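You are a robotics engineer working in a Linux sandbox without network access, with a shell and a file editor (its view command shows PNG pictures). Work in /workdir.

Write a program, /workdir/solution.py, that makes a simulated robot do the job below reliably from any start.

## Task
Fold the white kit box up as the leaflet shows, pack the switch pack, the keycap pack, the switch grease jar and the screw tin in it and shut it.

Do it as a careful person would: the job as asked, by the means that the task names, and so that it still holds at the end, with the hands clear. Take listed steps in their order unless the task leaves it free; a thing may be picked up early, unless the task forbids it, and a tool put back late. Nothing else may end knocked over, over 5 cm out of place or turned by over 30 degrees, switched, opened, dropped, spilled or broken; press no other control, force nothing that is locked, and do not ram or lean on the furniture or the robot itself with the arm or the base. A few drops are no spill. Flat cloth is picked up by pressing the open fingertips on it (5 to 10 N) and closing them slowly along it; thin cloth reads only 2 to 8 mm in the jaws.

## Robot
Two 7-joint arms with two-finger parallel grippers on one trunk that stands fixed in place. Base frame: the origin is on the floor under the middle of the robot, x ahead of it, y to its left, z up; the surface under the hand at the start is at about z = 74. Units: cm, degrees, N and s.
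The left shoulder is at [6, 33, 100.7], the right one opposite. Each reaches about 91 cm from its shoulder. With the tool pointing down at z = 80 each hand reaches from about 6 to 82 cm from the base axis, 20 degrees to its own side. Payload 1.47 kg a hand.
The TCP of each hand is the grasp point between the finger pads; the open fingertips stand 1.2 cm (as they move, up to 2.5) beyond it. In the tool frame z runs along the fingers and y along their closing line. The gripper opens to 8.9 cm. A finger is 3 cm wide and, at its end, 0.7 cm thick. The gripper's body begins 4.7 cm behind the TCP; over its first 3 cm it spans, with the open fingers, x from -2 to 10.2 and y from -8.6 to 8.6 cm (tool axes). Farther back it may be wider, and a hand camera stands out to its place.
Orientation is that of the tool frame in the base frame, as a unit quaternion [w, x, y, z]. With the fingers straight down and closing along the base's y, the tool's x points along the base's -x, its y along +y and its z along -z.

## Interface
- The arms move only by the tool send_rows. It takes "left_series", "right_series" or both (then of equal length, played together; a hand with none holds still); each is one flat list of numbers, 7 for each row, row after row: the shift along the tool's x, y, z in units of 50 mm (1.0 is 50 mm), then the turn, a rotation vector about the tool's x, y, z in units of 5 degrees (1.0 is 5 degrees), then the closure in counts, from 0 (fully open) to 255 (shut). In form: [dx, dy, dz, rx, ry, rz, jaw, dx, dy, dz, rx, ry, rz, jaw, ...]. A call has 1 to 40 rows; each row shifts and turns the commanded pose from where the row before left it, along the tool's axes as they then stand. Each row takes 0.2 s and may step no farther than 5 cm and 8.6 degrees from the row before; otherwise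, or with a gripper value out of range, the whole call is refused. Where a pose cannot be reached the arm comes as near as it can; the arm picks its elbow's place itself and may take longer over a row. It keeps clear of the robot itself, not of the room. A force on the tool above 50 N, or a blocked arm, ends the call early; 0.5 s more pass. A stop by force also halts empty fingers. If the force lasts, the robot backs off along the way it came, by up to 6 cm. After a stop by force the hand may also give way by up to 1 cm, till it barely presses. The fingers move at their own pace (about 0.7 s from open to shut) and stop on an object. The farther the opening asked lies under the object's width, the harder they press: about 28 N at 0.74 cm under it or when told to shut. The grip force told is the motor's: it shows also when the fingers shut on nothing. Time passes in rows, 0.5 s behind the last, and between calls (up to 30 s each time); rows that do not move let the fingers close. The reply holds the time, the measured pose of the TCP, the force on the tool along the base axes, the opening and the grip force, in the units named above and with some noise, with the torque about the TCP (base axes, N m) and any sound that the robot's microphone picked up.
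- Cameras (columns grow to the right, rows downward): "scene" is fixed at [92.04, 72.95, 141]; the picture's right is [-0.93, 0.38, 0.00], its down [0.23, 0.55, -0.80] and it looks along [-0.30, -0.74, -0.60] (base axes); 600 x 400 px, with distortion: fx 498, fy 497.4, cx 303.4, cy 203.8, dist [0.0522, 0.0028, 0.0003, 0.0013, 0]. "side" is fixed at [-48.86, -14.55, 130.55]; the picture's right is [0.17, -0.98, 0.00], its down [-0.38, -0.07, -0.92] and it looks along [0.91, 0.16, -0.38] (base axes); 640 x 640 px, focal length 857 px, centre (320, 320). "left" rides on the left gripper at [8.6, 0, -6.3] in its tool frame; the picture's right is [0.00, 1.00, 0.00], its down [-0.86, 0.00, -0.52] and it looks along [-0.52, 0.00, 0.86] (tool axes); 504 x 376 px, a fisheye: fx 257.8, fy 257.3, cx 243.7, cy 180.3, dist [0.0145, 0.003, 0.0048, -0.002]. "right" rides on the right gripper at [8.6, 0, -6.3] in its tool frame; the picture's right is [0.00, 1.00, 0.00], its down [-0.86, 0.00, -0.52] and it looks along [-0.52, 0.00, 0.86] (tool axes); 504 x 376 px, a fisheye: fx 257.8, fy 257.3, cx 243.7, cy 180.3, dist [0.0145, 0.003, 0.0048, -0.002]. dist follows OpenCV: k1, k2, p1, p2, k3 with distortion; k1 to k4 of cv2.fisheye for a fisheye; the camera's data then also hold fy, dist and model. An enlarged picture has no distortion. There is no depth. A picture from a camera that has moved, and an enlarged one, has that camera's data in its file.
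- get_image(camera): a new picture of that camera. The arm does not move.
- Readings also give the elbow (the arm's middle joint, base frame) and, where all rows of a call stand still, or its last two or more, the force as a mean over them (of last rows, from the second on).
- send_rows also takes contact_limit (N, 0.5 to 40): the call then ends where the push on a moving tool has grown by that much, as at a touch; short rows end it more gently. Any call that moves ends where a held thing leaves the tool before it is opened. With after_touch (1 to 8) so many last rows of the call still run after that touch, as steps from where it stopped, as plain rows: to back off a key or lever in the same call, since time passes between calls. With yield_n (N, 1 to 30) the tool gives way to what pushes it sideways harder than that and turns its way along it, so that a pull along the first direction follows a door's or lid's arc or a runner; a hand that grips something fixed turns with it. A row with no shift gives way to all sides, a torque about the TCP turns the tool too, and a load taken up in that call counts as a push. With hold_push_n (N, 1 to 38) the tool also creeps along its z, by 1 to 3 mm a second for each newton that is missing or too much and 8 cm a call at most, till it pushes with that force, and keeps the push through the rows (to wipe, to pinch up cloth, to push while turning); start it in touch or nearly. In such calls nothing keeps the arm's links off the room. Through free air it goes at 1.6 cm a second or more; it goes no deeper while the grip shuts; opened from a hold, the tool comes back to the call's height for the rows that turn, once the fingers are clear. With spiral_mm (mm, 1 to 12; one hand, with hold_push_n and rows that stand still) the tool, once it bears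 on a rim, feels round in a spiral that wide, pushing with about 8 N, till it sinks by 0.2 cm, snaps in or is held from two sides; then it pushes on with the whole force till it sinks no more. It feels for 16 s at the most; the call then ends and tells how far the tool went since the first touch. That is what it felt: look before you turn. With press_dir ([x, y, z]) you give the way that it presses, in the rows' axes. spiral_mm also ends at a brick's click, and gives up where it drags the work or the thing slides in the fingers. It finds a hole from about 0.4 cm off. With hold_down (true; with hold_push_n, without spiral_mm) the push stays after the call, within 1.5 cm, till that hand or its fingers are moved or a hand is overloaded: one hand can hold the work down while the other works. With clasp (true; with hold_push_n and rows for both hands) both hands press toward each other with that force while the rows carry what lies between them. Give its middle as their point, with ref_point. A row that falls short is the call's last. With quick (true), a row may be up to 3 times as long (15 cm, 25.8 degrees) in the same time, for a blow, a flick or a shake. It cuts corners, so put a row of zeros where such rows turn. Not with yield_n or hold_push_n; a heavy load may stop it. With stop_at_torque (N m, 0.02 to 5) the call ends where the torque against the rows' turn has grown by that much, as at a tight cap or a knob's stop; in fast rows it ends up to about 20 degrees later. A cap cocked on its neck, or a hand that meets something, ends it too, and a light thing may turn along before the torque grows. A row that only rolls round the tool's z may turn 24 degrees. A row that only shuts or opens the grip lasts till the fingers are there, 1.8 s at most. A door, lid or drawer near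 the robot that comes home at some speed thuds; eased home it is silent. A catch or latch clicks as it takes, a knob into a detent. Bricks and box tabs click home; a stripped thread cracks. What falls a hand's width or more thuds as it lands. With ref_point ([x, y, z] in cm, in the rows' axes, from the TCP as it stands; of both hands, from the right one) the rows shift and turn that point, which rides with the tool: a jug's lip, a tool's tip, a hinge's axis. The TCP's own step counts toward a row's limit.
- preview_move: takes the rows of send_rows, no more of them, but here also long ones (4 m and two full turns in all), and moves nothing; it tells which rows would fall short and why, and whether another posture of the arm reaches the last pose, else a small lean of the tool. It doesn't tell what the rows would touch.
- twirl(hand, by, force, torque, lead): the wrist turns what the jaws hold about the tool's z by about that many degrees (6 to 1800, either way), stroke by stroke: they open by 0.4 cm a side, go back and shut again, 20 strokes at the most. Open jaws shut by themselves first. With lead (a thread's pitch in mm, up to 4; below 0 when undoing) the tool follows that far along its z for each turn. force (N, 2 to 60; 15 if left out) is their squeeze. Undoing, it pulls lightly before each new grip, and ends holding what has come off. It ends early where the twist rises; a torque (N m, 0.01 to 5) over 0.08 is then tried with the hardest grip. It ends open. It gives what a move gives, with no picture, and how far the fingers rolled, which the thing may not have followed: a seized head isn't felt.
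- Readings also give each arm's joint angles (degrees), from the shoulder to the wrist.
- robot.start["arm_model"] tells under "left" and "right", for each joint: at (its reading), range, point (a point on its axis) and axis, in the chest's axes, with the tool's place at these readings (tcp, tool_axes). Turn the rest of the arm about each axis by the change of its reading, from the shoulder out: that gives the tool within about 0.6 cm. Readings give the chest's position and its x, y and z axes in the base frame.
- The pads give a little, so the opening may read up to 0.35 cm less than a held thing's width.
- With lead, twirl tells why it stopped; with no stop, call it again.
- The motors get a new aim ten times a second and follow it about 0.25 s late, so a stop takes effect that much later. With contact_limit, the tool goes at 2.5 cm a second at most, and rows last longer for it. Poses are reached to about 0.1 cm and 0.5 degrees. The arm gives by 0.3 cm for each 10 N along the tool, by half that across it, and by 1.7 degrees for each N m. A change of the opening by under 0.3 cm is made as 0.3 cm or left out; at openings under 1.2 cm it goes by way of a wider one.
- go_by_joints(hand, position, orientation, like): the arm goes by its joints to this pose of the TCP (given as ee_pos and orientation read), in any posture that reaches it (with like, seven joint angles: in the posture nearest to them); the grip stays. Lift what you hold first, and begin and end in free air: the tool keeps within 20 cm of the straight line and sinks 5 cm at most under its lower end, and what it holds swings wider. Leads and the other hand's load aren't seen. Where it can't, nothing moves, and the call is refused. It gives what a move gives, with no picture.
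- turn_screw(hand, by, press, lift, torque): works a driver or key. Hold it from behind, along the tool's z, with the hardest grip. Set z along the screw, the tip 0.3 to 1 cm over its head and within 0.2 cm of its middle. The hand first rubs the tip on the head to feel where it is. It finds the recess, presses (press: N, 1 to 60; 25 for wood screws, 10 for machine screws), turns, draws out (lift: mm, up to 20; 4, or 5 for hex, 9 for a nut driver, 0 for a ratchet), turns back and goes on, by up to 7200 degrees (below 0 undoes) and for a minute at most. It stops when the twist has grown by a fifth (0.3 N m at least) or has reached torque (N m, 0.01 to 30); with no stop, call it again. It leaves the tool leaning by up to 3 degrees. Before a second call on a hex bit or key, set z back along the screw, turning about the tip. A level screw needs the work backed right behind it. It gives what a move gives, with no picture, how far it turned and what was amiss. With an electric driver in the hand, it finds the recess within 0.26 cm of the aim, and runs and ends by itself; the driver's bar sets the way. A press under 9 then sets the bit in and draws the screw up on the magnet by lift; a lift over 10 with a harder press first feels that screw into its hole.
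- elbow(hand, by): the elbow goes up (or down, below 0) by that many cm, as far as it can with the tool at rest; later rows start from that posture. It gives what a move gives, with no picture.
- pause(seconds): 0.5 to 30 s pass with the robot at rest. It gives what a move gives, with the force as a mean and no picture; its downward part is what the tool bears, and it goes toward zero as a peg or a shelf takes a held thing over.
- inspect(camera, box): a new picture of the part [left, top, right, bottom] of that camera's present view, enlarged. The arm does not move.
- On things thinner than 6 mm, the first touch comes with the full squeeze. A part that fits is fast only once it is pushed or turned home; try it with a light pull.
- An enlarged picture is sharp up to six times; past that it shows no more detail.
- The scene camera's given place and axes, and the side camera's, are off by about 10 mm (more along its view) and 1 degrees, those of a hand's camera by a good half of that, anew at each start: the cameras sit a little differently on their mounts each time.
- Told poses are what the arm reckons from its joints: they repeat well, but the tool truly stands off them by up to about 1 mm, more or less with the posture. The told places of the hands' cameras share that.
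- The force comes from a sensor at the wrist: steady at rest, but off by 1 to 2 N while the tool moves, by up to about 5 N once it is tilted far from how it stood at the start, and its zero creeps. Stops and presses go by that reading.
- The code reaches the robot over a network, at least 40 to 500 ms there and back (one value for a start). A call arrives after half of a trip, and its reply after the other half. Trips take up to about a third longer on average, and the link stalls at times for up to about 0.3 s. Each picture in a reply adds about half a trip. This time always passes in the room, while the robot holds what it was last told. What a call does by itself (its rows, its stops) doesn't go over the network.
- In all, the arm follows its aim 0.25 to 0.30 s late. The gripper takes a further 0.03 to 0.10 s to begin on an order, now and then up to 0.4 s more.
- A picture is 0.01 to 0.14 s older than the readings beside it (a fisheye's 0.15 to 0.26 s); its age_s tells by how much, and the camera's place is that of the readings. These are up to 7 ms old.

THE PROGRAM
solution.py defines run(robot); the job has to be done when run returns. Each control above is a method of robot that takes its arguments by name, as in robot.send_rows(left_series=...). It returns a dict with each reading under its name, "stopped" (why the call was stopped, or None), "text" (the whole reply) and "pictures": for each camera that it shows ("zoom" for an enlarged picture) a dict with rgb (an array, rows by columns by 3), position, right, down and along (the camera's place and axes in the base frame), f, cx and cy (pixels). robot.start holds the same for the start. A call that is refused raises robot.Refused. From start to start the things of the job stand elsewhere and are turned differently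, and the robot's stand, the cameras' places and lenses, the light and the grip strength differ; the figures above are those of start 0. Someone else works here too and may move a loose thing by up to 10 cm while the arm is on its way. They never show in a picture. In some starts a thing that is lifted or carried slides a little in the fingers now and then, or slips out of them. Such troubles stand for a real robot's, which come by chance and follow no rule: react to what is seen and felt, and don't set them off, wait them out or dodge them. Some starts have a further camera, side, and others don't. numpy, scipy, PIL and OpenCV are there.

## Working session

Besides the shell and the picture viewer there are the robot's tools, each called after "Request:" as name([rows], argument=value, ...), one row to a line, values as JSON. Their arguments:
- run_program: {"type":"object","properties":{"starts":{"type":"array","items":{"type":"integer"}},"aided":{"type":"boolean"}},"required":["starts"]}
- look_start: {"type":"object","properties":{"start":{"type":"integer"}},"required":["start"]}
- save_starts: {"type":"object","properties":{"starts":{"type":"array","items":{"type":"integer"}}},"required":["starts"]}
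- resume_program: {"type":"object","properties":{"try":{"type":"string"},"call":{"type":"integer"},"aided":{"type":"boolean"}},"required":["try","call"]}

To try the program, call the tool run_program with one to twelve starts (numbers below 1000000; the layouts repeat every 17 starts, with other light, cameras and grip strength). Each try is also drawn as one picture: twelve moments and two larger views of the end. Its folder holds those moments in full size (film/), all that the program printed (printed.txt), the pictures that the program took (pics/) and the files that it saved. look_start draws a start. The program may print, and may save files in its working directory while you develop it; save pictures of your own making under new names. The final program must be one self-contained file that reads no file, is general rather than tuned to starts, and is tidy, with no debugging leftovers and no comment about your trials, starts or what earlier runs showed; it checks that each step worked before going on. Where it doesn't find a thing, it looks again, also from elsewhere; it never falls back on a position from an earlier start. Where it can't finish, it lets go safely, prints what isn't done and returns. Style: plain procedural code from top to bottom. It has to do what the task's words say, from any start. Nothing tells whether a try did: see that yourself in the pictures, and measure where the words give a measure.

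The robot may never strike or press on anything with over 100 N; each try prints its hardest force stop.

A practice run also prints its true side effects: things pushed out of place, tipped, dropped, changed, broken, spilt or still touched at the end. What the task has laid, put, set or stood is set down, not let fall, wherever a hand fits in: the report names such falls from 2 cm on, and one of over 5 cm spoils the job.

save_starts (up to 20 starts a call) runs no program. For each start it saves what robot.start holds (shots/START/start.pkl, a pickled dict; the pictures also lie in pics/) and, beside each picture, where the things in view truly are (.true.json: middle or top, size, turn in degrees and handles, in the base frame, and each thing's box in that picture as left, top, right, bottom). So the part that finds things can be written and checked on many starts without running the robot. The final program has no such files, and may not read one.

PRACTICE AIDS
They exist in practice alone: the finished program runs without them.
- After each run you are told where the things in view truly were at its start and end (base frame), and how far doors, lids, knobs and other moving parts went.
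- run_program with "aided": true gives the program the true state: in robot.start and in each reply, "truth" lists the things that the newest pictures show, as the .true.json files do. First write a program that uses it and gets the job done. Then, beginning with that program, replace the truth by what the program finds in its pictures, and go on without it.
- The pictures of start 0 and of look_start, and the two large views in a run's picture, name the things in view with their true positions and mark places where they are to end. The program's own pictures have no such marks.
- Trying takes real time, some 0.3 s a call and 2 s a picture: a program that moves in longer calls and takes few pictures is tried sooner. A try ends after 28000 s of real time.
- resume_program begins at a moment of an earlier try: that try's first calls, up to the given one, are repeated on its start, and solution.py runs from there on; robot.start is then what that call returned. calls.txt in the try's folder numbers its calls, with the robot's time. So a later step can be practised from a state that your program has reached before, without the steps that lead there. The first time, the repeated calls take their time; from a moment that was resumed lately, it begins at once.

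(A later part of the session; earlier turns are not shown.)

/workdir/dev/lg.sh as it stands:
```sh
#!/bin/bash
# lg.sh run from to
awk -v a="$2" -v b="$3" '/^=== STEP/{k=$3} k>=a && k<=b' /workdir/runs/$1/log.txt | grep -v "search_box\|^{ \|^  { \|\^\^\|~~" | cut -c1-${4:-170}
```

```bash
cd /workdir; dev/lg.sh 060_start1 3 3 190 | head -60; echo; dev/lg.sh 060_start13 3 3 190 | head -48
```

```text
=== STEP 3 fold_front call 144 t 271.4
  fit 149 [[22, 33], [14, 20]] [  48.36  -13.89 -128.81] err(-0.09,-0.02,-0.2)
} bring_box  ->  call 149 t 276.4 rfe=-1 rs=71 rbe=69 lfe=70 ls=72 lbe=74
  fit 153 [[25, 34], [14, 18]] [  48.39  -13.87 -128.94] err(-0.06,-0.04,-0.1)
  bear right tip [-0.02  3.97  0.95] F [-1.6  -1.68 30.2 ] q [12.6, 34.1, -3.5, 104.2, 27.0, 64.3, 31.1]
  fit 158 [[13, 18]] [  48.33  -13.96 -128.5 ] err(-0.17,-0.04,-0.5)
} hold right 30 ->  call 158 t 288.6 rfe=-1 rs=71 rbe=69 lfe=70 ls=72 lbe=74
  angle 165 72 | rfe=71 rs=72 rbe=69 lfe=70 ls=72 lbe=74
  angle 165 68 | rfe=71 rs=72 rbe=69 lfe=70 ls=72 lbe=74
} fold_ear left right front ear 0 -> True call 165 t 303.8 rfe=71 rs=72 rbe=69 lfe=70 ls=72 lbe=74
  . 166 l 14 tip [ -2.03 -17.49  -0.58] F [0.31 0.25 0.7 ] w 0.0 rfe=71 rs=72 rbe=69 lfe=70 ls=72 lbe=74
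  . 167 l 9 tip [ -2.   -16.75  -0.58] F [0.08 0.06 0.6 ] w 0.0 rfe=71 rs=72 rbe=69 lfe=70 ls=72 lbe=74
  . 168 l 40 tip [-2.01 -2.93  6.12] F [ 0.25  0.33 13.1 ] w 0.0 rfe=123 rs=72 fw=97 wt=51 rbe=69 iw=14 lfe=122 ls=74 lbe=74
  . 169 l 1 tip [-2.02 -2.92  6.07] F [ 0.25  0.97 12.5 ] w 0.0 rfe=123 rs=72 fw=97 wt=53 rbe=69 iw=14 lfe=123 ls=75 lbe=74
  . 170 l 11 tip [-2.05 -5.51  6.02] F [0.33 2.45 9.5 ] w 4.65 rfe=123 rs=72 fw=96 wt=57 rbe=69 iw=13 lfe=123 ls=76 lbe=74
  . 171 l 4 tip [-2.05 -4.68  4.55] F [0.11 2.41 8.2 ] w 4.65 rfe=113 rs=72 fw=88 wt=64 rbe=69 iw=12 lfe=113 ls=76 lbe=74
  . 172 l 3 tip [-2.02 -4.63  3.45] F [ 0.32 -1.03  6.8 ] w 4.2 rfe=111 rs=72 fw=93 wt=56 rbe=69 iw=7 lfe=111 ls=77 lbe=74
  . 173 l 5 tip [-1.99 -4.82  3.13] F [-1.13 -9.27 20.3 ] w 3.39 rfe=131 rs=72 fw=97 wt=55 rbe=69 iw=6 lfe=122 ls=74 lbe=74
  . 174 l 4 tip [-2.   -4.98  3.04] F [-1.76 -4.51 22.2 ] w 3.11 rfe=132 rs=72 fw=97 wt=56 rbe=69 iw=7 lfe=125 ls=73 lbe=74
  . 175 l 4 tip [-1.96 -5.06  3.  ] F [-0.91  0.17 21.6 ] w 3.11 rfe=124 rs=72 fw=96 wt=59 rbe=69 iw=5 lfe=124 ls=74 lbe=74
} roll_front_wall  -> True call 175 t 328.7 rfe=124 rs=72 fw=96 wt=59 rbe=69 iw=5 lfe=124 ls=74 lbe=74
  . 176 l 2 tip [-1.98 -5.    3.02] F [ 0.   -6.68  3.8 ] w 3.11 rfe=127 rs=72 fw=97 wt=59 rbe=69 iw=6 lfe=125 ls=74 lbe=74
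  . 177 l 3 tip [-2.05 -4.92  3.24] F [-1.   -6.72  4.5 ] w 3.11 rfe=129 rs=72 fw=97 wt=55 rbe=69 iw=8 lfe=124 ls=73 lbe=74
  . 178 l 5 tip [-1.85 -4.85  3.45] F [ 0.84 -6.77  6.6 ] w 3.11 rfe=134 rs=72 fw=99 wt=52 rbe=69 iw=7 lfe=126 ls=71 lbe=74
  . 179 l 5 tip [-2.04 -4.76  3.54] F [-1.   -6.08  8.2 ] w 3.11 rfe=137 rs=72 fw=100 wt=50 rbe=69 iw=6 lfe=127 ls=69 lbe=74
  . 180 l 5 tip [-1.85 -4.72  3.59] F [ 1.23 -5.18  7.7 ] w 3.11 rfe=139 rs=72 fw=101 wt=48 rbe=69 iw=6 lfe=128 ls=68 lbe=74
  . 181 l 5 tip [-2.07 -4.67  3.6 ] F [-0.81 -4.25  7.6 ] w 3.11 rfe=137 rs=72 fw=101 wt=48 rbe=69 iw=6 lfe=128 ls=67 lbe=74
  . 182 l 5 tip [-1.86 -4.71  3.54] F [ 0.93 -4.65  7.2 ] w 3.11 rfe=135 rs=72 fw=101 wt=49 rbe=69 iw=6 lfe=129 ls=68 lbe=74
  . 183 l 5 tip [-2.06 -4.7   3.55] F [-1.27 -4.63  7.9 ] w 3.11 rfe=133 rs=72 fw=101 wt=48 rbe=69 iw=6 lfe=128 ls=68 lbe=74
  . 184 l 5 tip [-1.84 -4.7   3.55] F [ 1.42 -3.99  7.  ] w 3.11 rfe=132 rs=72 fw=101 wt=49 rbe=69 iw=6 lfe=128 ls=68 lbe=74
  . 185 l 5 tip [-2.05 -4.71  3.53] F [-1.6  -4.38  7.5 ] w 3.11 rfe=131 rs=72 fw=101 wt=49 rbe=69 iw=5 lfe=129 ls=68 lbe=74
  . 186 l 5 tip [-1.87 -4.7   3.54] F [ 1.31 -3.7   7.1 ] w 3.11 rfe=129 rs=72 fw=101 wt=49 rbe=69 iw=6 lfe=129 ls=68 lbe=74
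  . 187 l 5 tip [-2.12 -4.69  3.56] F [-1.87 -4.21  7.3 ] w 3.11 rfe=129 rs=72 fw=101 wt=48 rbe=69 iw=6 lfe=129 ls=68 lbe=74
  . 188 l 5 tip [-1.87 -4.7   3.56] F [ 1.63 -3.44  6.9 ] w 3.11 rfe=128 rs=72 fw=101 wt=48 rbe=69 iw=6 lfe=128 ls=67 lbe=74
  . 189 l 5 tip [-2.09 -4.68  3.56] F [-1.67 -4.3   6.9 ] w 3.11 rfe=129 rs=72 fw=101 wt=48 rbe=69 iw=6 lfe=129 ls=67 lbe=74
  . 190 l 5 tip [-1.85 -4.68  3.6 ] F [ 1.74 -3.74  6.9 ] w 3.11 rfe=128 rs=72 fw=101 wt=48 rbe=69 iw=5 lfe=128 ls=67 lbe=74
  . 191 l 2 tip [-2.03 -4.68  3.39] F [-0.28 -3.31  6.1 ] w 3.11 rfe=129 rs=72 fw=101 wt=49 rbe=69 iw=6 lfe=129 ls=68 lbe=74
  . 192 l 2 tip [-2.04 -4.68  3.39] F [-0.14 -3.33  6.1 ] w 3.11 rfe=129 rs=72 fw=101 wt=49 rbe=69 iw=6 lfe=129 ls=68 lbe=74
} lock_front_wall  -> False call 192 t 353.6 rfe=129 rs=72 fw=101 wt=49 rbe=69 iw=6 lfe=129 ls=68 lbe=74
  . 193 l 2 tip [-2.03 -4.73  3.52] F [-0.28 -0.61  2.4 ] w 3.11 rfe=127 rs=72 fw=100 wt=48 rbe=69 iw=6 lfe=127 ls=68 lbe=74
  . 194 l 3 tip [-2.14 -4.7   3.72] F [-1.63 -2.6   4.8 ] w 3.11 rfe=125 rs=72 fw=100 wt=47 rbe=69 iw=6 lfe=125 ls=68 lbe=74
  . 195 l 5 tip [-1.83 -4.71  3.87] F [ 2.48 -2.75  5.6 ] w 3.11 rfe=123 rs=72 fw=99 wt=47 rbe=69 iw=5 lfe=123 ls=68 lbe=74
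  . 196 l 5 tip [-2.1  -4.7   3.87] F [-1.62 -3.24  6.6 ] w 3.11 rfe=123 rs=72 fw=99 wt=46 rbe=69 iw=5 lfe=123 ls=68 lbe=74
  . 197 l 5 tip [-1.85 -4.73  3.88] F [ 1.87 -3.11  6.1 ] w 3.11 rfe=122 rs=72 fw=99 wt=46 rbe=69 iw=5 lfe=122 ls=68 lbe=74
  . 198 l 5 tip [-2.1  -4.72  3.9 ] F [-1.33 -2.49  6.  ] w 3.11 rfe=122 rs=72 fw=99 wt=46 rbe=69 iw=5 lfe=122 ls=68 lbe=74
  . 199 l 5 tip [-1.82 -4.71  3.89] F [ 1.94 -3.19  6.5 ] w 3.11 rfe=122 rs=72 fw=99 wt=46 rbe=69 iw=6 lfe=122 ls=68 lbe=74
  . 200 l 5 tip [-2.11 -4.68  3.89] F [-1.64 -4.02  7.1 ] w 3.11 rfe=123 rs=72 fw=99 wt=46 rbe=69 iw=5 lfe=122 ls=68 lbe=74
  . 201 l 5 tip [-1.85 -4.7   3.87] F [ 1.72 -3.24  6.6 ] w 3.11 rfe=122 rs=72 fw=99 wt=46 rbe=69 iw=5 lfe=122 ls=68 lbe=74
  . 202 l 5 tip [-2.11 -4.7   3.89] F [-1.39 -3.05  6.2 ] w 3.11 rfe=122 rs=72 fw=99 wt=46 rbe=69 iw=5 lfe=122 ls=68 lbe=74
  . 203 l 5 tip [-1.83 -4.74  3.91] F [ 1.56 -2.73  6.3 ] w 3.11 rfe=122 rs=72 fw=99 wt=46 rbe=69 iw=5 lfe=122 ls=69 lbe=74
  . 204 l 5 tip [-2.1  -4.71  3.9 ] F [-1.33 -3.13  5.9 ] w 3.11 rfe=122 rs=72 fw=99 wt=46 rbe=69 iw=5 lfe=122 ls=68 lbe=74
  . 205 l 5 tip [-1.84 -4.71  3.93] F [ 1.44 -3.21  6.4 ] w 3.11 rfe=122 rs=72 fw=99 wt=46 rbe=69 iw=5 lfe=122 ls=68 lbe=74
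  . 206 l 5 tip [-2.09 -4.69  3.91] F [-1.5 -3.4  6.6] w 3.11 rfe=122 rs=72 fw=99 wt=46 rbe=69 iw=5 lfe=122 ls=68 lbe=74
  . 207 l 5 tip [-1.85 -4.69  3.9 ] F [ 1.14 -3.32  6.5 ] w 3.11 rfe=122 rs=72 fw=99 wt=46 rbe=69 iw=5 lfe=122 ls=69 lbe=74
  . 208 l 2 tip [-2.06 -4.74  3.74] F [-0.72 -2.13  5.6 ] w 3.11 rfe=122 rs=72 fw=99 wt=47 rbe=69 iw=6 lfe=122 ls=69 lbe=74
  . 209 l 2 tip [-2.06 -4.74  3.73] F [-0.69 -1.85  5.4 ] w 3.11 rfe=122 rs=72 fw=99 wt=47 rbe=69 iw=6 lfe=122 ls=69 lbe=74
} lock_front_wall  -> False call 209 t 378.4 rfe=122 rs=72 fw=99 wt=47 rbe=69 iw=6 lfe=122 ls=69 lbe=74
  fit 221 [[23, 30], [13, 18]] [  48.42  -14.   -129.01] err(-0.13,-0.01,0.0)
  bear right tip [0.04 3.94 0.95] F [-2.23 -0.9  28.1 ] q [10.0, 34.0, -0.6, 104.3, 25.0, 63.8, 32.6]
  fit 226 [[14, 18]] [  48.44  -13.85 -129.24] err(0.01,0.08,0.2)

=== STEP 3 fold_front call 145 t 283.4
  fit 151 [[20, 32], [20, 20]] [  40.03  -15.16 -123.72] err(0.05,0.00,-0.3)
} bring_box  ->  call 151 t 289.8 rs=72 rfe=-1 rbe=68 ls=72 lfe=73 lbe=74
  fit 155 [[19, 32], [20, 21]] [  40.03  -15.17 -123.7 ] err(0.04,-0.00,-0.3)
  bear right tip [-0.01  3.99  0.99] F [-0.72 -1.44 30.1 ] q [4.9, 23.0, 6.8, 122.6, 21.6, 57.1, 29.7]
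  fit 161 [[20, 17]] [  39.99  -15.16 -123.69] err(0.03,0.03,-0.3)
} hold right 30 ->  call 161 t 303.5 rs=72 rfe=-1 rbe=68 ls=72 lfe=73 lbe=74
  angle 168 0 | rs=71 rfe=51 rbe=68 ls=72 lfe=73 lbe=74
  angle 168 60 | rs=71 rfe=51 rbe=68 ls=72 lfe=73 lbe=74
} fold_ear left right front ear 0 -> True call 168 t 318.8 rs=71 rfe=51 rbe=68 ls=72 lfe=73 lbe=74
  . 169 l 14 tip [ -2.07 -17.59  -0.6 ] F [ 0.44 -0.3  -0.2 ] w 0.0 rs=71 rfe=51 rbe=68 ls=72 lfe=73 lbe=74
  . 170 l 1 tip [ -1.95 -17.5   -0.69] F [ 0.28 -0.42 -0.3 ] w 0.0 rs=71 rfe=51 rbe=68 ls=72 lfe=73 lbe=74
  . 171 l 9 tip [ -1.96 -16.33  -0.64] F [ 0.47 -0.53 -0.5 ] w 0.0 rs=71 rfe=51 rbe=68 ls=72 lfe=73 lbe=74
  . 172 l 40 tip [-2.23 -2.72  6.16] F [-1.69  2.   11.  ] w 0.0 fw=85 wt=66 rs=76 iw=15 rfe=51 rbe=68 ls=77 lfe=112 lbe=74
  . 173 l 1 tip [-2.22 -2.72  6.15] F [-1.69  2.   10.8 ] w 0.0 fw=85 wt=67 rs=76 iw=14 rfe=51 rbe=68 ls=77 lfe=112 lbe=74
  . 174 l 11 tip [-2.18 -5.41  5.98] F [-1.58  1.47  8.  ] w 4.64 fw=82 wt=75 rs=80 iw=12 rfe=51 rbe=68 ls=80 lfe=110 lbe=74
  . 175 l 4 tip [-2.09 -4.86  4.82] F [-2.16 -3.25 14.2 ] w 4.67 fw=72 wt=89 rs=86 iw=10 rfe=95 rbe=68 ls=86 lfe=98 lbe=74
  . 176 l 3 tip [-2.17 -4.08  4.6 ] F [-3.77 -3.   22.4 ] w 4.23 fw=91 wt=87 rs=91 iw=9 rfe=94 rbe=68 ls=92 lfe=116 lbe=74
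  . 177 l 5 tip [-2.15 -3.73  4.28] F [-4.41  0.3  30.4 ] w 4.23 fw=90 wt=87 rs=89 iw=10 rfe=90 rbe=68 ls=92 lfe=116 lbe=74
  . 178 l 4 tip [-2.14 -3.74  4.24] F [-4.88  6.24 32.9 ] w 4.23 fw=90 wt=87 rs=89 iw=10 rfe=90 rbe=68 ls=92 lfe=115 lbe=74
  . 179 l 4 tip [-2.16 -3.8   4.27] F [-4.3   9.87 32.  ] w 4.17 fw=90 wt=87 rs=89 iw=11 rfe=90 rbe=68 ls=92 lfe=114 lbe=74
} roll_front_wall  -> True call 179 t 345.8 fw=90 wt=87 rs=89 iw=11 rfe=90 rbe=68 ls=92 lfe=114 lbe=74
  . 180 l 2 tip [-2.13 -4.26  4.9 ] F [ -4.27 -10.54  11.7 ] w 2.87 fw=90 wt=87 rs=89 iw=11 rfe=90 rbe=68 ls=92 lfe=114 lbe=74
  . 181 l 3 tip [-2.09 -4.44  5.15] F [-2.61 -1.5   8.6 ] w 2.16 fw=90 wt=88 rs=89 iw=11 rfe=90 rbe=68 ls=92 lfe=113 lbe=74
  . 182 l 5 tip [-1.96 -4.7   5.42] F [-0.78 -0.64 11.8 ] w 0.32 fw=90 wt=87 rs=89 iw=3 rfe=90 rbe=68 ls=89 lfe=104 lbe=74
  . 183 l 2 tip [-1.89 -5.71  5.21] F [ 0.75  0.14 11.6 ] w 0.0 fw=76 wt=93 rs=88 iw=4 rfe=88 rbe=68 ls=88 lfe=88 lbe=74
  . 184 l 2 tip [-1.88 -5.89  5.22] F [ 0.83 -0.53 11.4 ] w 0.0 fw=74 wt=93 rs=88 iw=4 rfe=88 rbe=68 ls=88 lfe=88 lbe=74
} lock_front_wall  -> False call 184 t 353.5 fw=74 wt=93 rs=88 iw=4 rfe=88 rbe=68 ls=88 lfe=88 lbe=74
  >> 185 ['stopped in row 2 (left hand): the held thing left the tool; the commanded pose is now the measured one']
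  . 185 l 2 tip [-1.87 -6.24  5.72] F [-0.17 -1.55  2.1 ] w 0.0 fw=73 wt=73 rs=80 iw=4 rfe=86 rbe=68 ls=80 lfe=86 lbe=74
  . 186 l 1 tip [-1.88 -6.11  5.68] F [-0.03 -2.3   9.  ] w 0.0 fw=74 wt=73 rs=80 iw=4 rfe=87 rbe=68 ls=80 lfe=87 lbe=74
  . 187 l 2 tip [-1.88 -6.11  5.68] F [ 0.28 -1.86  8.  ] w 0.0 fw=74 wt=73 rs=80 iw=4 rfe=87 rbe=68 ls=80 lfe=87 lbe=74
  . 188 l 2 tip [-1.88 -6.12  5.68] F [ 0.28 -1.86  7.9 ] w 0.0 fw=74 wt=73 rs=80 iw=4 rfe=87 rbe=68 ls=80 lfe=87 lbe=74
} lock_front_wall  -> False call 188 t 357.9 fw=74 wt=73 rs=80 iw=4 rfe=87 rbe=68 ls=80 lfe=87 lbe=74
  fit 197 [[22, 32], [14, 22]] [  40.48  -15.93 -119.27] err(0.10,-0.04,0.3)
  bear right tip [-0.02  4.05  1.01] F [-0.7  -0.39 29.4 ] q [3.5, 24.9, 8.0, 119.7, 18.4, 59.3, 27.7]
  fit 203 [[14, 22]] [  40.42  -15.78 -119.54] err(0.20,0.09,0.5)
} hold right 30 ->  call 203 t 383.0 fw=50 wt=53 rs=72 iw=2 rfe=74 rbe=68 ls=72 lfe=73 lbe=74
  . 204 l 16 tip [ -2.04 -17.6   -0.62] F [ 0.33 -0.39 -0.4 ] w 0.0 fw=50 wt=53 rs=72 iw=2 rfe=74 rbe=68 ls=72 lfe=73 lbe=74
  . 205 l 9 tip [ -2.01 -16.22  -0.58] F [ 0.07 -0.53 -0.7 ] w 0.0 fw=50 wt=53 rs=72 iw=2 rfe=74 rbe=68 ls=72 lfe=73 lbe=74
  . 206 l 40 tip [-2.13 -3.    5.61] F [0.32 0.87 5.5 ] w 0.0 fw=80 wt=86 rs=86 iw=8 rfe=103 rbe=68 ls=85 lfe=110 lbe=74
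  . 207 l 1 tip [-2.14 -3.02  5.6 ] F [0.36 1.   5.3 ] w 0.0 fw=80 wt=86 rs=86 iw=8 rfe=103 rbe=68 ls=85 lfe=110 lbe=74
  . 208 l 11 tip [-2.12 -5.67  5.5 ] F [-0.09  0.98  3.7 ] w 4.61 fw=76 wt=92 rs=89 iw=8 rfe=92 rbe=68 ls=88 lfe=102 lbe=74
  . 209 l 4 tip [-2.11 -4.79  4.49] F [-1.47 -1.05  9.8 ] w 4.52 fw=82 wt=94 rs=90 iw=12 rfe=91 rbe=68 ls=92 lfe=106 lbe=74
  . 210 l 3 tip [-2.12 -4.69  4.36] F [ -7.14 -13.86  26.6 ] w 4.56 fw=82 wt=92 rs=90 iw=14 rfe=89 rbe=68 ls=92 lfe=106 lbe=74
  . 211 l 5 tip [-2.08 -4.23  3.6 ] F [-4.25 -2.04 24.3 ] w 5.64 fw=83 wt=91 rs=90 iw=15 rfe=89 rbe=68 ls=92 lfe=106 lbe=74
  . 212 l 4 tip [-1.99 -4.46  3.09] F [ 0.    7.57 13.7 ] w 5.56 fw=83 wt=91 rs=90 iw=15 rfe=89 rbe=68 ls=92 lfe=105 lbe=74
  . 213 l 4 tip [-1.98 -5.63  1.77] F [ 0.61 -1.49  5.6 ] w 3.37 fw=86 wt=87 rs=88 iw=7 rfe=92 rbe=68 ls=88 lfe=93 lbe=74
```

```bash
cd /workdir; dev/lg.sh 060_start6 1 1 200 | head -50; echo; dev/lg.sh 060_start4 8 8 220 | head -50
```

```text
=== STEP 1 fold_right_side call 18 t 29.1
  fit 20 [[52, 36]] [  41.41   -9.15 -145.65] err(0.06,-0.10,-0.4)
  } unfold_arm left ->  call 24 t 43.7 
  bear left tip [-4.64  0.12  0.58] F [ 1.21  1.59 24.9 ] q [26.9, 31.8, 14.8, 111.6, 11.9, 34.8, 63.1]
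  fit 29 [[52, 37]] [  41.41   -9.16 -145.59] err(0.06,-0.11,-0.4)
} hold left 28 ->  call 29 t 54.0 
    . 30 r 40 tip [17.89  4.89 16.64] F [ 0.   0.  -0.2] w 0.0 
    . 31 r 23 tip [17.13 -0.11  0.87] F [-0.14 -0.03 -0.2 ] w 0.0 
    . 32 r 5 tip [16.99  0.02 19.53] F [0.14 0.03 0.1 ] w 0.0 
    { unfold_arm right call 32 t 71.0
    } unfold_arm right ->  call 33 t 77.3 
    . 34 r 12 tip [17.   -0.06  0.91] F [-0.03 -0.22  0.1 ] w 0.0 
    . 35 r 1 tip [16.92  0.02  0.94] F [-0.14 -0.03  0.2 ] w 0.0 
    . 36 r 11 tip [16.85 -0.01  0.03] F [ 0.03 -0.14 -0.2 ] w 0.0 
    . 37 r 2 tip [17.02  0.    0.  ] F [-1.47 -0.2   2.4 ] w 0.0 
    >> 38 ['stopped in row 6 (right hand): the force on the tool passed its limit at 50 N (the readings are from after the stop); the commanded pose is now the measured one']
    . 38 r 8 tip [16.5  -0.02  0.  ] F [-0.17  0.11  0.5 ] w 0.0 
  fit 44 [[52, 36]] [  41.41   -9.12 -145.63] err(0.08,-0.08,-0.4)
  bear left tip [-4.56  0.01  0.59] F [ 0.91  1.68 24.9 ] q [27.1, 31.6, 14.5, 111.8, 12.6, 34.9, 62.6]
  fit 49 [[52, 36]] [  41.43   -9.12 -145.66] err(0.10,-0.09,-0.3)
} hold left 28 ->  call 49 t 107.4 
    . 50 r 17 tip [16.98 -0.03  0.98] F [ 0.08 -0.06  0.2 ] w 0.0 
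    . 51 r 5 tip [17.1  -0.01 19.54] F [-0.03  0.14 -0.2 ] w 0.0 
    { unfold_arm right call 51 t 113.6
    } unfold_arm right ->  call 52 t 114.6 
    . 53 r 12 tip [16.92  0.03  0.89] F [-0.06 -0.08  0.  ] w 0.0 
    . 54 r 11 tip [16.93 -0.    0.02] F [0.14 0.03 0.  ] w 0.0 
    . 55 r 2 tip [16.92 -0.02  0.01] F [0.39 0.22 2.4 ] w 0.0 
    >> 56 ['stopped in row 5 (right hand): the force on the tool passed its limit at 50 N (the readings are from after the stop); the commanded pose is now the measured one']
    . 56 r 8 tip [16.5  -0.02  0.03] F [ 0.22 -0.03  0.  ] w 0.0 
  fit 62 [[51, 36]] [  41.43   -9.13 -145.69] err(0.09,-0.10,-0.3)
  bear left tip [-4.61  0.1   0.57] F [ 0.49  1.96 25.1 ] q [27.7, 31.7, 14.0, 111.5, 12.5, 35.0, 62.7]
  fit 68 [[52, 36]] [  41.43   -9.13 -145.63] err(0.09,-0.10,-0.4)
} hold left 28 ->  call 68 t 143.9 
    . 69 r 17 tip [16.95 -0.16  0.96] F [-0.14 -0.03  0.4 ] w 0.0 
    . 70 r 5 tip [16.95 -0.1  19.59] F [-0.11  0.2  -0.3 ] w 0.0 
    { unfold_arm right call 70 t 150.1
    } unfold_arm right ->  call 71 t 151.1 
    . 72 r 12 tip [17.01  0.03  0.84] F [ 0.03 -0.14 -0.1 ] w 0.0 
    . 73 r 11 tip [16.93  0.02  0.  ] F [ 0.58 -0.03  0.5 ] w 0.0 
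    . 74 r 2 tip [16.96 -0.03  0.  ] F [-0.12  1.42  2.2 ] w 0.0 
    >> 75 ['stopped in row 5 (right hand): the force on the tool passed its limit at 50 N (the readings are from after the stop); the commanded pose is now the measured one']
    . 75 r 9 tip [16.59 -0.03  0.  ] F [ 0.41 -0.28  0.7 ] w 0.0 
  fit 81 [[53, 36]] [  41.41   -9.13 -145.58] err(0.07,-0.09,-0.4)
  bear left tip [-4.56 -0.05  0.57] F [ 0.73  1.07 25.5 ] q [27.8, 31.3, 13.8, 112.2, 13.2, 34.5, 62.1]
  fit 86 [[50, 36]] [  41.4    -9.14 -145.61] err(0.07,-0.09,-0.4)
} hold left 28 ->  call 86 t 179.4 
    . 87 r 17 tip [16.95 -0.24  1.01] F [-0.28 -0.05 -0.4 ] w 0.0 
    . 88 r 5 tip [17.06 -0.18 19.49] F [-0.25 -0.19 -0.5 ] w 0.0 
    { unfold_arm right call 88 t 185.6

=== STEP 8 shut_lid call 516 t 1006.5
  fit 520 [[26, 5], [51, 20]] [  34.41   -6.79 -134.92] err(-0.06,-0.22,-0.1)
  } unfold_arm left ->  call 524 t 1027.3 bw=16 rbe=90 l=20 rs=89 rlw=85 fw=90 lf=72 lbe=90 rfe=90 llw=88 ls=89 wt=80 lfe=90 iw=99
  bear left tip [-6.77 -7.11  4.68] F [-0.78  0.35 17.7 ] q [132.1, -19.7, -106.7, 160.5, -42.5, -8.3, -156.9]
  fit 530 [[25, 6]] [  34.37   -6.76 -134.62] err(-0.06,-0.16,-0.4)
} hold left 18 ->  call 530 t 1036.7 bw=16 rbe=90 l=20 rs=89 rlw=85 fw=90 lf=72 lbe=90 rfe=90 llw=88 ls=89 wt=80 lfe=90 iw=99
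  . 531 r 1 tip [20.09 18.94 16.96] F [-0.07 -0.49 -0.2 ] w 8.89 bw=16 rbe=90 l=20 rs=89 rlw=85 fw=90 lf=72 lbe=90 rfe=90 llw=88 ls=89 wt=80 lfe=90 iw=99
  . 532 r 13 tip [ 4.5  14.8  10.05] F [0.78 1.06 0.7 ] w 8.89 bw=14 rbe=90 l=21 rs=89 rlw=85 fw=90 lf=76 lbe=90 rfe=90 llw=88 ls=89 wt=80 lfe=90 iw=99
  . 533 r 31 tip [ 4.54 -4.2  11.34] F [-0.5  -0.49  1.5 ] w 8.89 bw=14 rbe=90 l=76 rs=89 rlw=85 fw=90 lf=104 lbe=90 rfe=90 llw=88 ls=89 wt=80 lfe=90 iw=99
  . 534 r 8 tip [ 4.45 -1.97 11.61] F [-0.21 -0.49 -0.4 ] w 4.8 bw=14 rbe=90 l=76 rs=89 rlw=85 fw=90 lf=104 lbe=90 rfe=90 llw=88 ls=89 wt=80 lfe=90 iw=99
  . 535 r 18 tip [ 4.48 -2.67  6.51] F [-0.07 -0.21 -0.1 ] w 3.92 bw=18 rbe=90 l=76 rs=89 rlw=85 fw=90 lf=104 lbe=90 rfe=90 llw=88 ls=89 wt=80 lfe=90 iw=99
  . 536 r 10 tip [ 4.54 -3.96  6.79] F [-0.35 -0.21 -0.1 ] w 4.51 bw=18 rbe=90 l=76 rs=89 rlw=85 fw=90 lf=104 lbe=90 rfe=90 llw=88 ls=89 wt=80 lfe=90 iw=99
  . 537 r 7 tip [ 4.47 -4.27  4.84] F [-0.   -0.14  0.  ] w 4.51 bw=18 rbe=90 l=76 rs=89 rlw=85 fw=90 lf=104 lbe=90 rfe=90 llw=88 ls=89 wt=80 lfe=90 iw=99
  . 538 r 9 tip [ 4.5  -4.33 12.8 ] F [-0.07 -0.07 -0.1 ] w 4.51 bw=18 rbe=90 l=76 rs=89 rlw=85 fw=90 lf=104 lbe=90 rfe=90 llw=88 ls=89 wt=80 lfe=90 iw=99
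} swing_lid_shut  ->  call 538 t 1063.4 bw=18 rbe=90 l=76 rs=89 rlw=85 fw=90 lf=104 lbe=90 rfe=90 llw=88 ls=89 wt=80 lfe=90 iw=99
  } unfold_arm left ->  call 543 t 1078.2 bw=18 rbe=90 l=36 rs=89 rlw=85 fw=90 lf=72 lbe=90 rfe=90 llw=88 ls=89 wt=80 lfe=90 iw=99
  angle 546 10.05 | bw=18 rbe=90 l=36 rs=89 rlw=85 fw=90 lf=72 lbe=90 rfe=90 llw=88 ls=89 wt=80 lfe=90 iw=99
  angle 546 10.1 | bw=18 rbe=90 l=36 rs=89 rlw=85 fw=90 lf=72 lbe=90 rfe=90 llw=88 ls=89 wt=80 lfe=90 iw=99
} is_shut  -> False call 546 t 1080.9 bw=18 rbe=90 l=36 rs=89 rlw=85 fw=90 lf=72 lbe=90 rfe=90 llw=88 ls=89 wt=80 lfe=90 iw=99
} unfold_arm right ->  call 549 t 1086.5 bw=18 rbe=90 l=36 rs=89 rlw=85 fw=90 lf=72 lbe=90 rfe=90 llw=88 ls=89 wt=80 lfe=90 iw=99
angle 553 0 | bw=18 rbe=90 l=36 rs=89 rlw=85 fw=90 lf=72 lbe=90 rfe=90 llw=88 ls=89 wt=80 lfe=90 iw=99
Traceback (most recent call last):
  File "solution.py", line 1353, in run
    exec(name+'()' if name.isidentifier() else name,globals())
  File "<string>", line 1, in <module>
  File "solution.py", line 1247, in shut_lid
    raise Stuck("the lid did not stay shut")
<run_path>.Stuck: the lid did not stay shut

END {'calls': 553, 'pics': 89} t 1090.2 real 1578 bw=18 rbe=90 l=36 rs=89 rlw=85 fw=90 lf=72 lbe=90 rfe=90 llw=88 ls=89 wt=80 lfe=90 iw=99
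```

```bash
cd /workdir; wc -l src/*.py; cat src/1_motion.py
```

```text
  305 src/1_motion.py
  198 src/2_vision.py
  156 src/3_track.py
  302 src/4_fold.py
  220 src/5_pack.py
   66 src/6_shut.py
   34 src/7_run.py
 1281 total
"""Fold the white kit box, pack the four things in it and shut it.

Places are given in the box's frame, in cm: the origin lies on the table under the middle of the
base, U points to the box's right, V back toward the lid and UP up.
"""
import re
from types import SimpleNamespace

import cv2
import numpy as np
from scipy.ndimage import gaussian_filter1d
from scipy.optimize import least_squares
from scipy.spatial import cKDTree
from scipy.spatial.transform import Rotation

U, V, UP = np.eye(3)
TABLE_Z = 74.0
CARD = 0.3                  # thickness of the card
WALL = 5.05                 # height of the folded walls
OPEN = 8.89                 # widest opening of the jaws
TIP = 2.43                  # the shut fingertips stand this far beyond the TCP
FINGER = 1.5                # half the width of a finger

S = SimpleNamespace()       # the robot, its last reply and all that is known of the scene


class Stuck(Exception):
    """A step could not be done."""


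# ---------------------------------------------------------------------------------- geometry

def sin(degrees):
    return np.sin(np.radians(degrees))


def cos(degrees):
    return np.cos(np.radians(degrees))


def unit(vector):
    return np.asarray(vector, float) / np.linalg.norm(vector)


def turn(axis, degrees):
    return Rotation.from_rotvec(np.radians(degrees) * unit(axis)).as_matrix()


def span(first, last, step):
    """Values from first to last, both included, at most step apart."""
    return np.linspace(first, last, int(np.ceil(abs(last - first) / step)) + 1)


def placed(points, where):
    """Points of a thing that stands on the table at where = (x, y, yaw), in the base frame."""
    return np.asarray(points, float) @ turn(UP, where[2]).T + (where[0], where[1], TABLE_Z)


def local(points, where):
    """The inverse of placed."""
    return (np.asarray(points, float) - (where[0], where[1], TABLE_Z)) @ turn(UP, where[2])


def leaning(toward, degrees):
    """The way the fingers point when the hand leans over toward a side."""
    return -unit(toward) * sin(degrees) - UP * cos(degrees)


def spoke(out, degrees):
    """The direction of a panel that pointed out when flat, once it is folded up by degrees."""
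    return out * cos(degrees) + UP * sin(degrees)


def swung(points, hinge, out, degrees):
    """Where points of such a panel get to."""
    return hinge + (points - hinge) @ turn(np.cross(out, UP), degrees).T


def apart(first, second):
    """How far two places (x, y, yaw) of the box differ, in cm at its far parts."""
    return np.linalg.norm(placed([20 * V, -15 * V], first) - placed([20 * V, -15 * V], second), axis=1).max()


def pose(point, along, camera, at=(0, 0, TIP), where=None):
    """The TCP's pose that puts the tool's point at on a point of the box, or of a thing at where."""
    where = S.box if where is None else where
    z = unit(along)
    x = unit(camera - z * (z @ camera))
    axes = turn(UP, where[2]) @ np.column_stack([x, np.cross(z, x), z])
    return placed(point, where) - axes @ at, axes


def distance(first, second):
    """How far two poses differ, in cm at a point near the tool."""
    return np.linalg.norm(first[0] - second[0]) + 10 * np.linalg.norm(first[1] - second[1])


def tip_length(width):
    """How far the fingertips stand beyond the TCP at an opening."""
    return np.sqrt(5.5 ** 2 - (3.55 - (OPEN - width) / 2) ** 2) - 3.0


# ---------------------------------------------------------------------------------- the arms

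def measured(hand):
    w, x, y, z = S.reply[hand + "_orientation"]
    return np.array(S.reply[hand + "_ee_pos"], float), Rotation.from_quat([x, y, z, w]).as_matrix()


def tip(hand, at=(0, 0, TIP)):
    position, axes = measured(hand)
    return local(position + axes @ at, S.box)


def force(hand):
    return np.array(S.reply[hand + "_ft_force"]) @ turn(UP, S.box[2])


def opening(hand):
    return S.reply[hand + "_grip_width"]


def shoulder(hand):
    return S.chest + S.arms[hand]["point"][0]


def forward(hand, joints):
    """The TCP's position and axes at these joint angles, and the Jacobian there."""
    arm = S.arms[hand]
    axes, shift, points, spins = np.eye(3), S.chest, [], []
    for point, axis, at, angle in zip(arm["point"], arm["axis"], arm["at"], joints):
        points.append(axes @ point + shift)
        spins.append(axes @ axis)
        axes = axes @ turn(axis, angle - at)
        shift = points[-1] - axes @ point
    position = axes @ arm["tcp"] + shift
    jacobian = np.hstack([np.cross(spins, position - np.array(points)), spins]).T
    return position, axes @ np.transpose(arm["tool_axes"]), jacobian


def give(hand):
    """The matrix of how far the tool gives under a force, in cm per N along the base axes."""
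    jacobian = forward(hand, S.reply[hand + "_joint angles"])[2][:3]
    return jacobian @ jacobian.T / 80000 + 0.0175 * np.eye(3)


def loaded(hand, goal, load):
    """The pose to command so that the tool stays at goal while load pushes on it."""
    return (goal[0] - S.give[hand] @ turn(UP, S.box[2]) @ load, *goal[1:])


def reaches(hand, goal):
    """Whether the wrist can get to where this pose needs it, with the arm still a little bent."""
    along = goal[1][:, 2]
    arm = goal[0] - 24.7 * along - shoulder(hand)
    return np.hypot(np.linalg.norm(np.cross(arm, along)) - 7.6, arm @ along) < 63


def in_reach(hand, point, along, camera, where=None):
    """The fingers' direction along, tipped toward the shoulder by as little as reaching a point needs."""
    toward = local(shoulder(hand), S.box if where is None else where) - point
    for degrees in range(0, 46, 3):
        tipped = turn(np.cross(UP, toward), degrees) @ along
        if reaches(hand, pose(point, tipped, camera, where=where)):
            return tipped
    raise Stuck(f"a place is out of the {hand} hand's reach")


def move(hand, poses, step=4.0, degrees=8.0, holding=False, **options):
    """Goes through poses (position, axes[, opening]); returns why it was stopped, or ''."""
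    position, axes = S.aim[hand]
    width, rows = S.width[hand], []
    for goal in poses:
        width = goal[2] if len(goal) > 2 else width
        spin = Rotation.from_matrix(axes.T @ goal[1]).as_rotvec()
        count = max(np.linalg.norm(goal[0] - position) / step, np.degrees(np.linalg.norm(spin)) / degrees)
        for part in np.linspace(0, 1, max(1, int(np.ceil(count - 1e-6))) + 1)[1:]:
            rows.append((position + (goal[0] - position) * part,
                         axes @ Rotation.from_rotvec(spin * part).as_matrix(), width))
        position, axes = goal[:2]
    for first in range(0, len(rows), 40):
        series = []
        for position, axes, width in rows[first:first + 40]:
            before, frame = S.aim[hand]
            spin = Rotation.from_matrix(frame.T @ axes).as_rotvec(degrees=True)
            closure = np.clip(round(255 * (1 - width / OPEN)), 0, 255)
            series += [*((position - before) @ frame / 5), *(spin / 5), closure]
            S.aim[hand], S.width[hand] = (position, axes), width
        S.reply = S.robot.send_rows(**{hand + "_series": [float(n) for n in series]}, **options)
        S.clicks += sum(line.count("click") for line in S.reply["text"].splitlines() if line.startswith("heard"))
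        why = S.reply["stopped"] or ("out of reach" if "out of reach" in S.reply["text"] else "")
        if why:
            S.aim[hand] = measured(hand)
            if "passed its limit" in why or "blocked" in why:
                raise Stuck(f"the {hand} hand ran into something")
            if why == "out of reach" or ("left the tool" in why and not holding):
                row = first + int(re.search(r"row (\d+)", S.reply["stopped"] or S.reply["text"])[1]) - 1
                if why != "out of reach":
                    return move(hand, rows[row:], step, degrees, **options)
                if distance(S.aim[hand], rows[row]) < 1.5:
                    return move(hand, rows[row + 1:], step, degrees, holding, **options)
            return why
    return ""


def shift(hand, by, **options):
    position, axes = S.aim[hand]
    return move(hand, [(position + turn(UP, S.box[2]) @ by, axes)], **options)


def jaws(hand, width):
    if width != S.width[hand]:
        move(hand, [(*S.aim[hand], width)])


def route(hand, start, goal):
    """Poses from start to goal, rolling the way round that keeps the last joint in its range."""
    swing = Rotation.align_vectors([goal[1][:, 2]], [start[1][:, 2]])[0]
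    roll = Rotation.from_matrix((swing.as_matrix() @ start[1]).T @ goal[1]).as_rotvec(degrees=True)[2]
    ways = []
    for angle in (roll, roll - np.copysign(360, roll)):
        count = max(abs(angle) / 7.5, np.linalg.norm(goal[0] - start[0]) / 4, swing.magnitude() / 0.1)
        poses = [(start[0] + (goal[0] - start[0]) * part,
                  Rotation.from_rotvec(swing.as_rotvec() * part).as_matrix() @ start[1] @ turn(UP, angle * part))
                 for part in np.linspace(0, 1, int(count * 1.15) + 2)[1:]]
        joints = np.array(S.reply[hand + "_joint angles"], float)
        for position, axes in poses + poses[-1:]:
            now, frame, jacobian = forward(hand, joints)
            jacobian[3:] *= 20
            error = np.r_[position - now, 20 * Rotation.from_matrix(axes @ frame.T).as_rotvec()]
            joints += np.degrees(jacobian.T @ np.linalg.solve(jacobian @ jacobian.T + 4 * np.eye(6), error))
        ways.append((abs(joints[6]), poses))
        if abs(joints[6]) < 160:
            break
    return min(ways, key=lambda way: way[0])[1]


def unfold_arm(hand, goal):
    """Goes by the joints to a pose high in free air, in the plain posture with the elbow up."""
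    ahead, camera = (np.degrees(np.arctan2(y, x)) for x, y, _ in (goal[0] - shoulder(hand), goal[1][:, 0]))
    side = 1 if hand == "left" else -1
    like = [-side * ahead, 10, 0, 120, 0, 50, side * ((camera - ahead + 180) % 360 - 180)]
    quaternion = np.roll(Rotation.from_matrix(goal[1]).as_quat(), 1)
    try:
        S.reply = S.robot.go_by_joints(hand=hand, position=goal[0].tolist(), orientation=quaternion.tolist(),
                                       like=[float(angle) for angle in like])
    except S.robot.Refused:
        pass
    S.aim[hand] = measured(hand)


def travel(hand, goal, height=12, **options):
    """Rises to a height over the table, goes across and comes down on a pose in free air."""
    for again in (False, True):
        start, above = [(np.r_[position[:2], max(position[2], TABLE_Z + height)], axes)
                        for position, axes in (S.aim[hand], goal[:2])]
        down = [(np.r_[goal[0][:2], z], goal[1]) for z in span(above[0][2], goal[0][2], 2.5)]
        why = move(hand, [start, start] + route(hand, start, above) + down + [goal[:2]], 4.9, 8.5, **options)
        if "left the tool" in why:
            return why
        S.aim[hand] = measured(hand)
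        wound_up = abs(S.reply[hand + "_joint angles"][2]) > 30
        if not why and (again or not wound_up):
            if distance(S.aim[hand], goal) > 0.15:
                move(hand, [goal[:2]])
            S.give[hand] = give(hand)
            return ""
        if again or why not in ("", "out of reach"):
            raise Stuck(f"the {hand} hand could not get to its place ({why})")
        high = (np.r_[S.aim[hand][0][:2], max(S.aim[hand][0][2], TABLE_Z + 22)], S.aim[hand][1])
        move(hand, [high])
        unfold_arm(hand, S.aim[hand])


def touch(hand, depth, limit=2.5, **options):
    """Lowers the hand till it touches something, slowly where that is due at depth; tells whether it did."""
    position, axes = S.aim[hand]
    steps = [*span(0, max(0, depth - 0.7), 0.45)[1:], *span(max(0, depth - 0.55), depth + 0.8, 0.16)]
    return bool(move(hand, [(position - UP * step, axes) for step in steps], contact_limit=limit, **options))


def bear_down(hand, newtons):
    """Presses straight down and keeps pressing while the other hand works."""
    way = -unit(give(hand) @ UP)
    move(hand, [S.aim[hand]] * 5, hold_push_n=float(newtons * -way[2]), hold_down=True,
         press_dir=[float(n) for n in way @ S.aim[hand][1]])
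    S.give[hand] = give(hand)
    S.aim[hand] = loaded(hand, measured(hand), UP * (force(hand) @ UP))


def lift_off(hand, height=2):
    """Takes the load off the tool the way it was put on, then raises it."""
    position, axes = measured(hand)
    move(hand, [(position, axes), (position + UP * height, axes)], step=1)
    S.aim[hand] = measured(hand)


def wake(robot):
    S.robot, S.reply = robot, robot.start
    S.arms, S.chest = robot.start["arm_model"], np.array(robot.start["chest position"], float)
    S.aim = {hand: measured(hand) for hand in ("left", "right")}
    S.give = {hand: give(hand) for hand in S.aim}
    S.width = {hand: OPEN for hand in S.aim}
    S.mount = {hand: np.zeros(6) for hand in S.aim}
    S.box, S.clicks = np.zeros(3), 0
```

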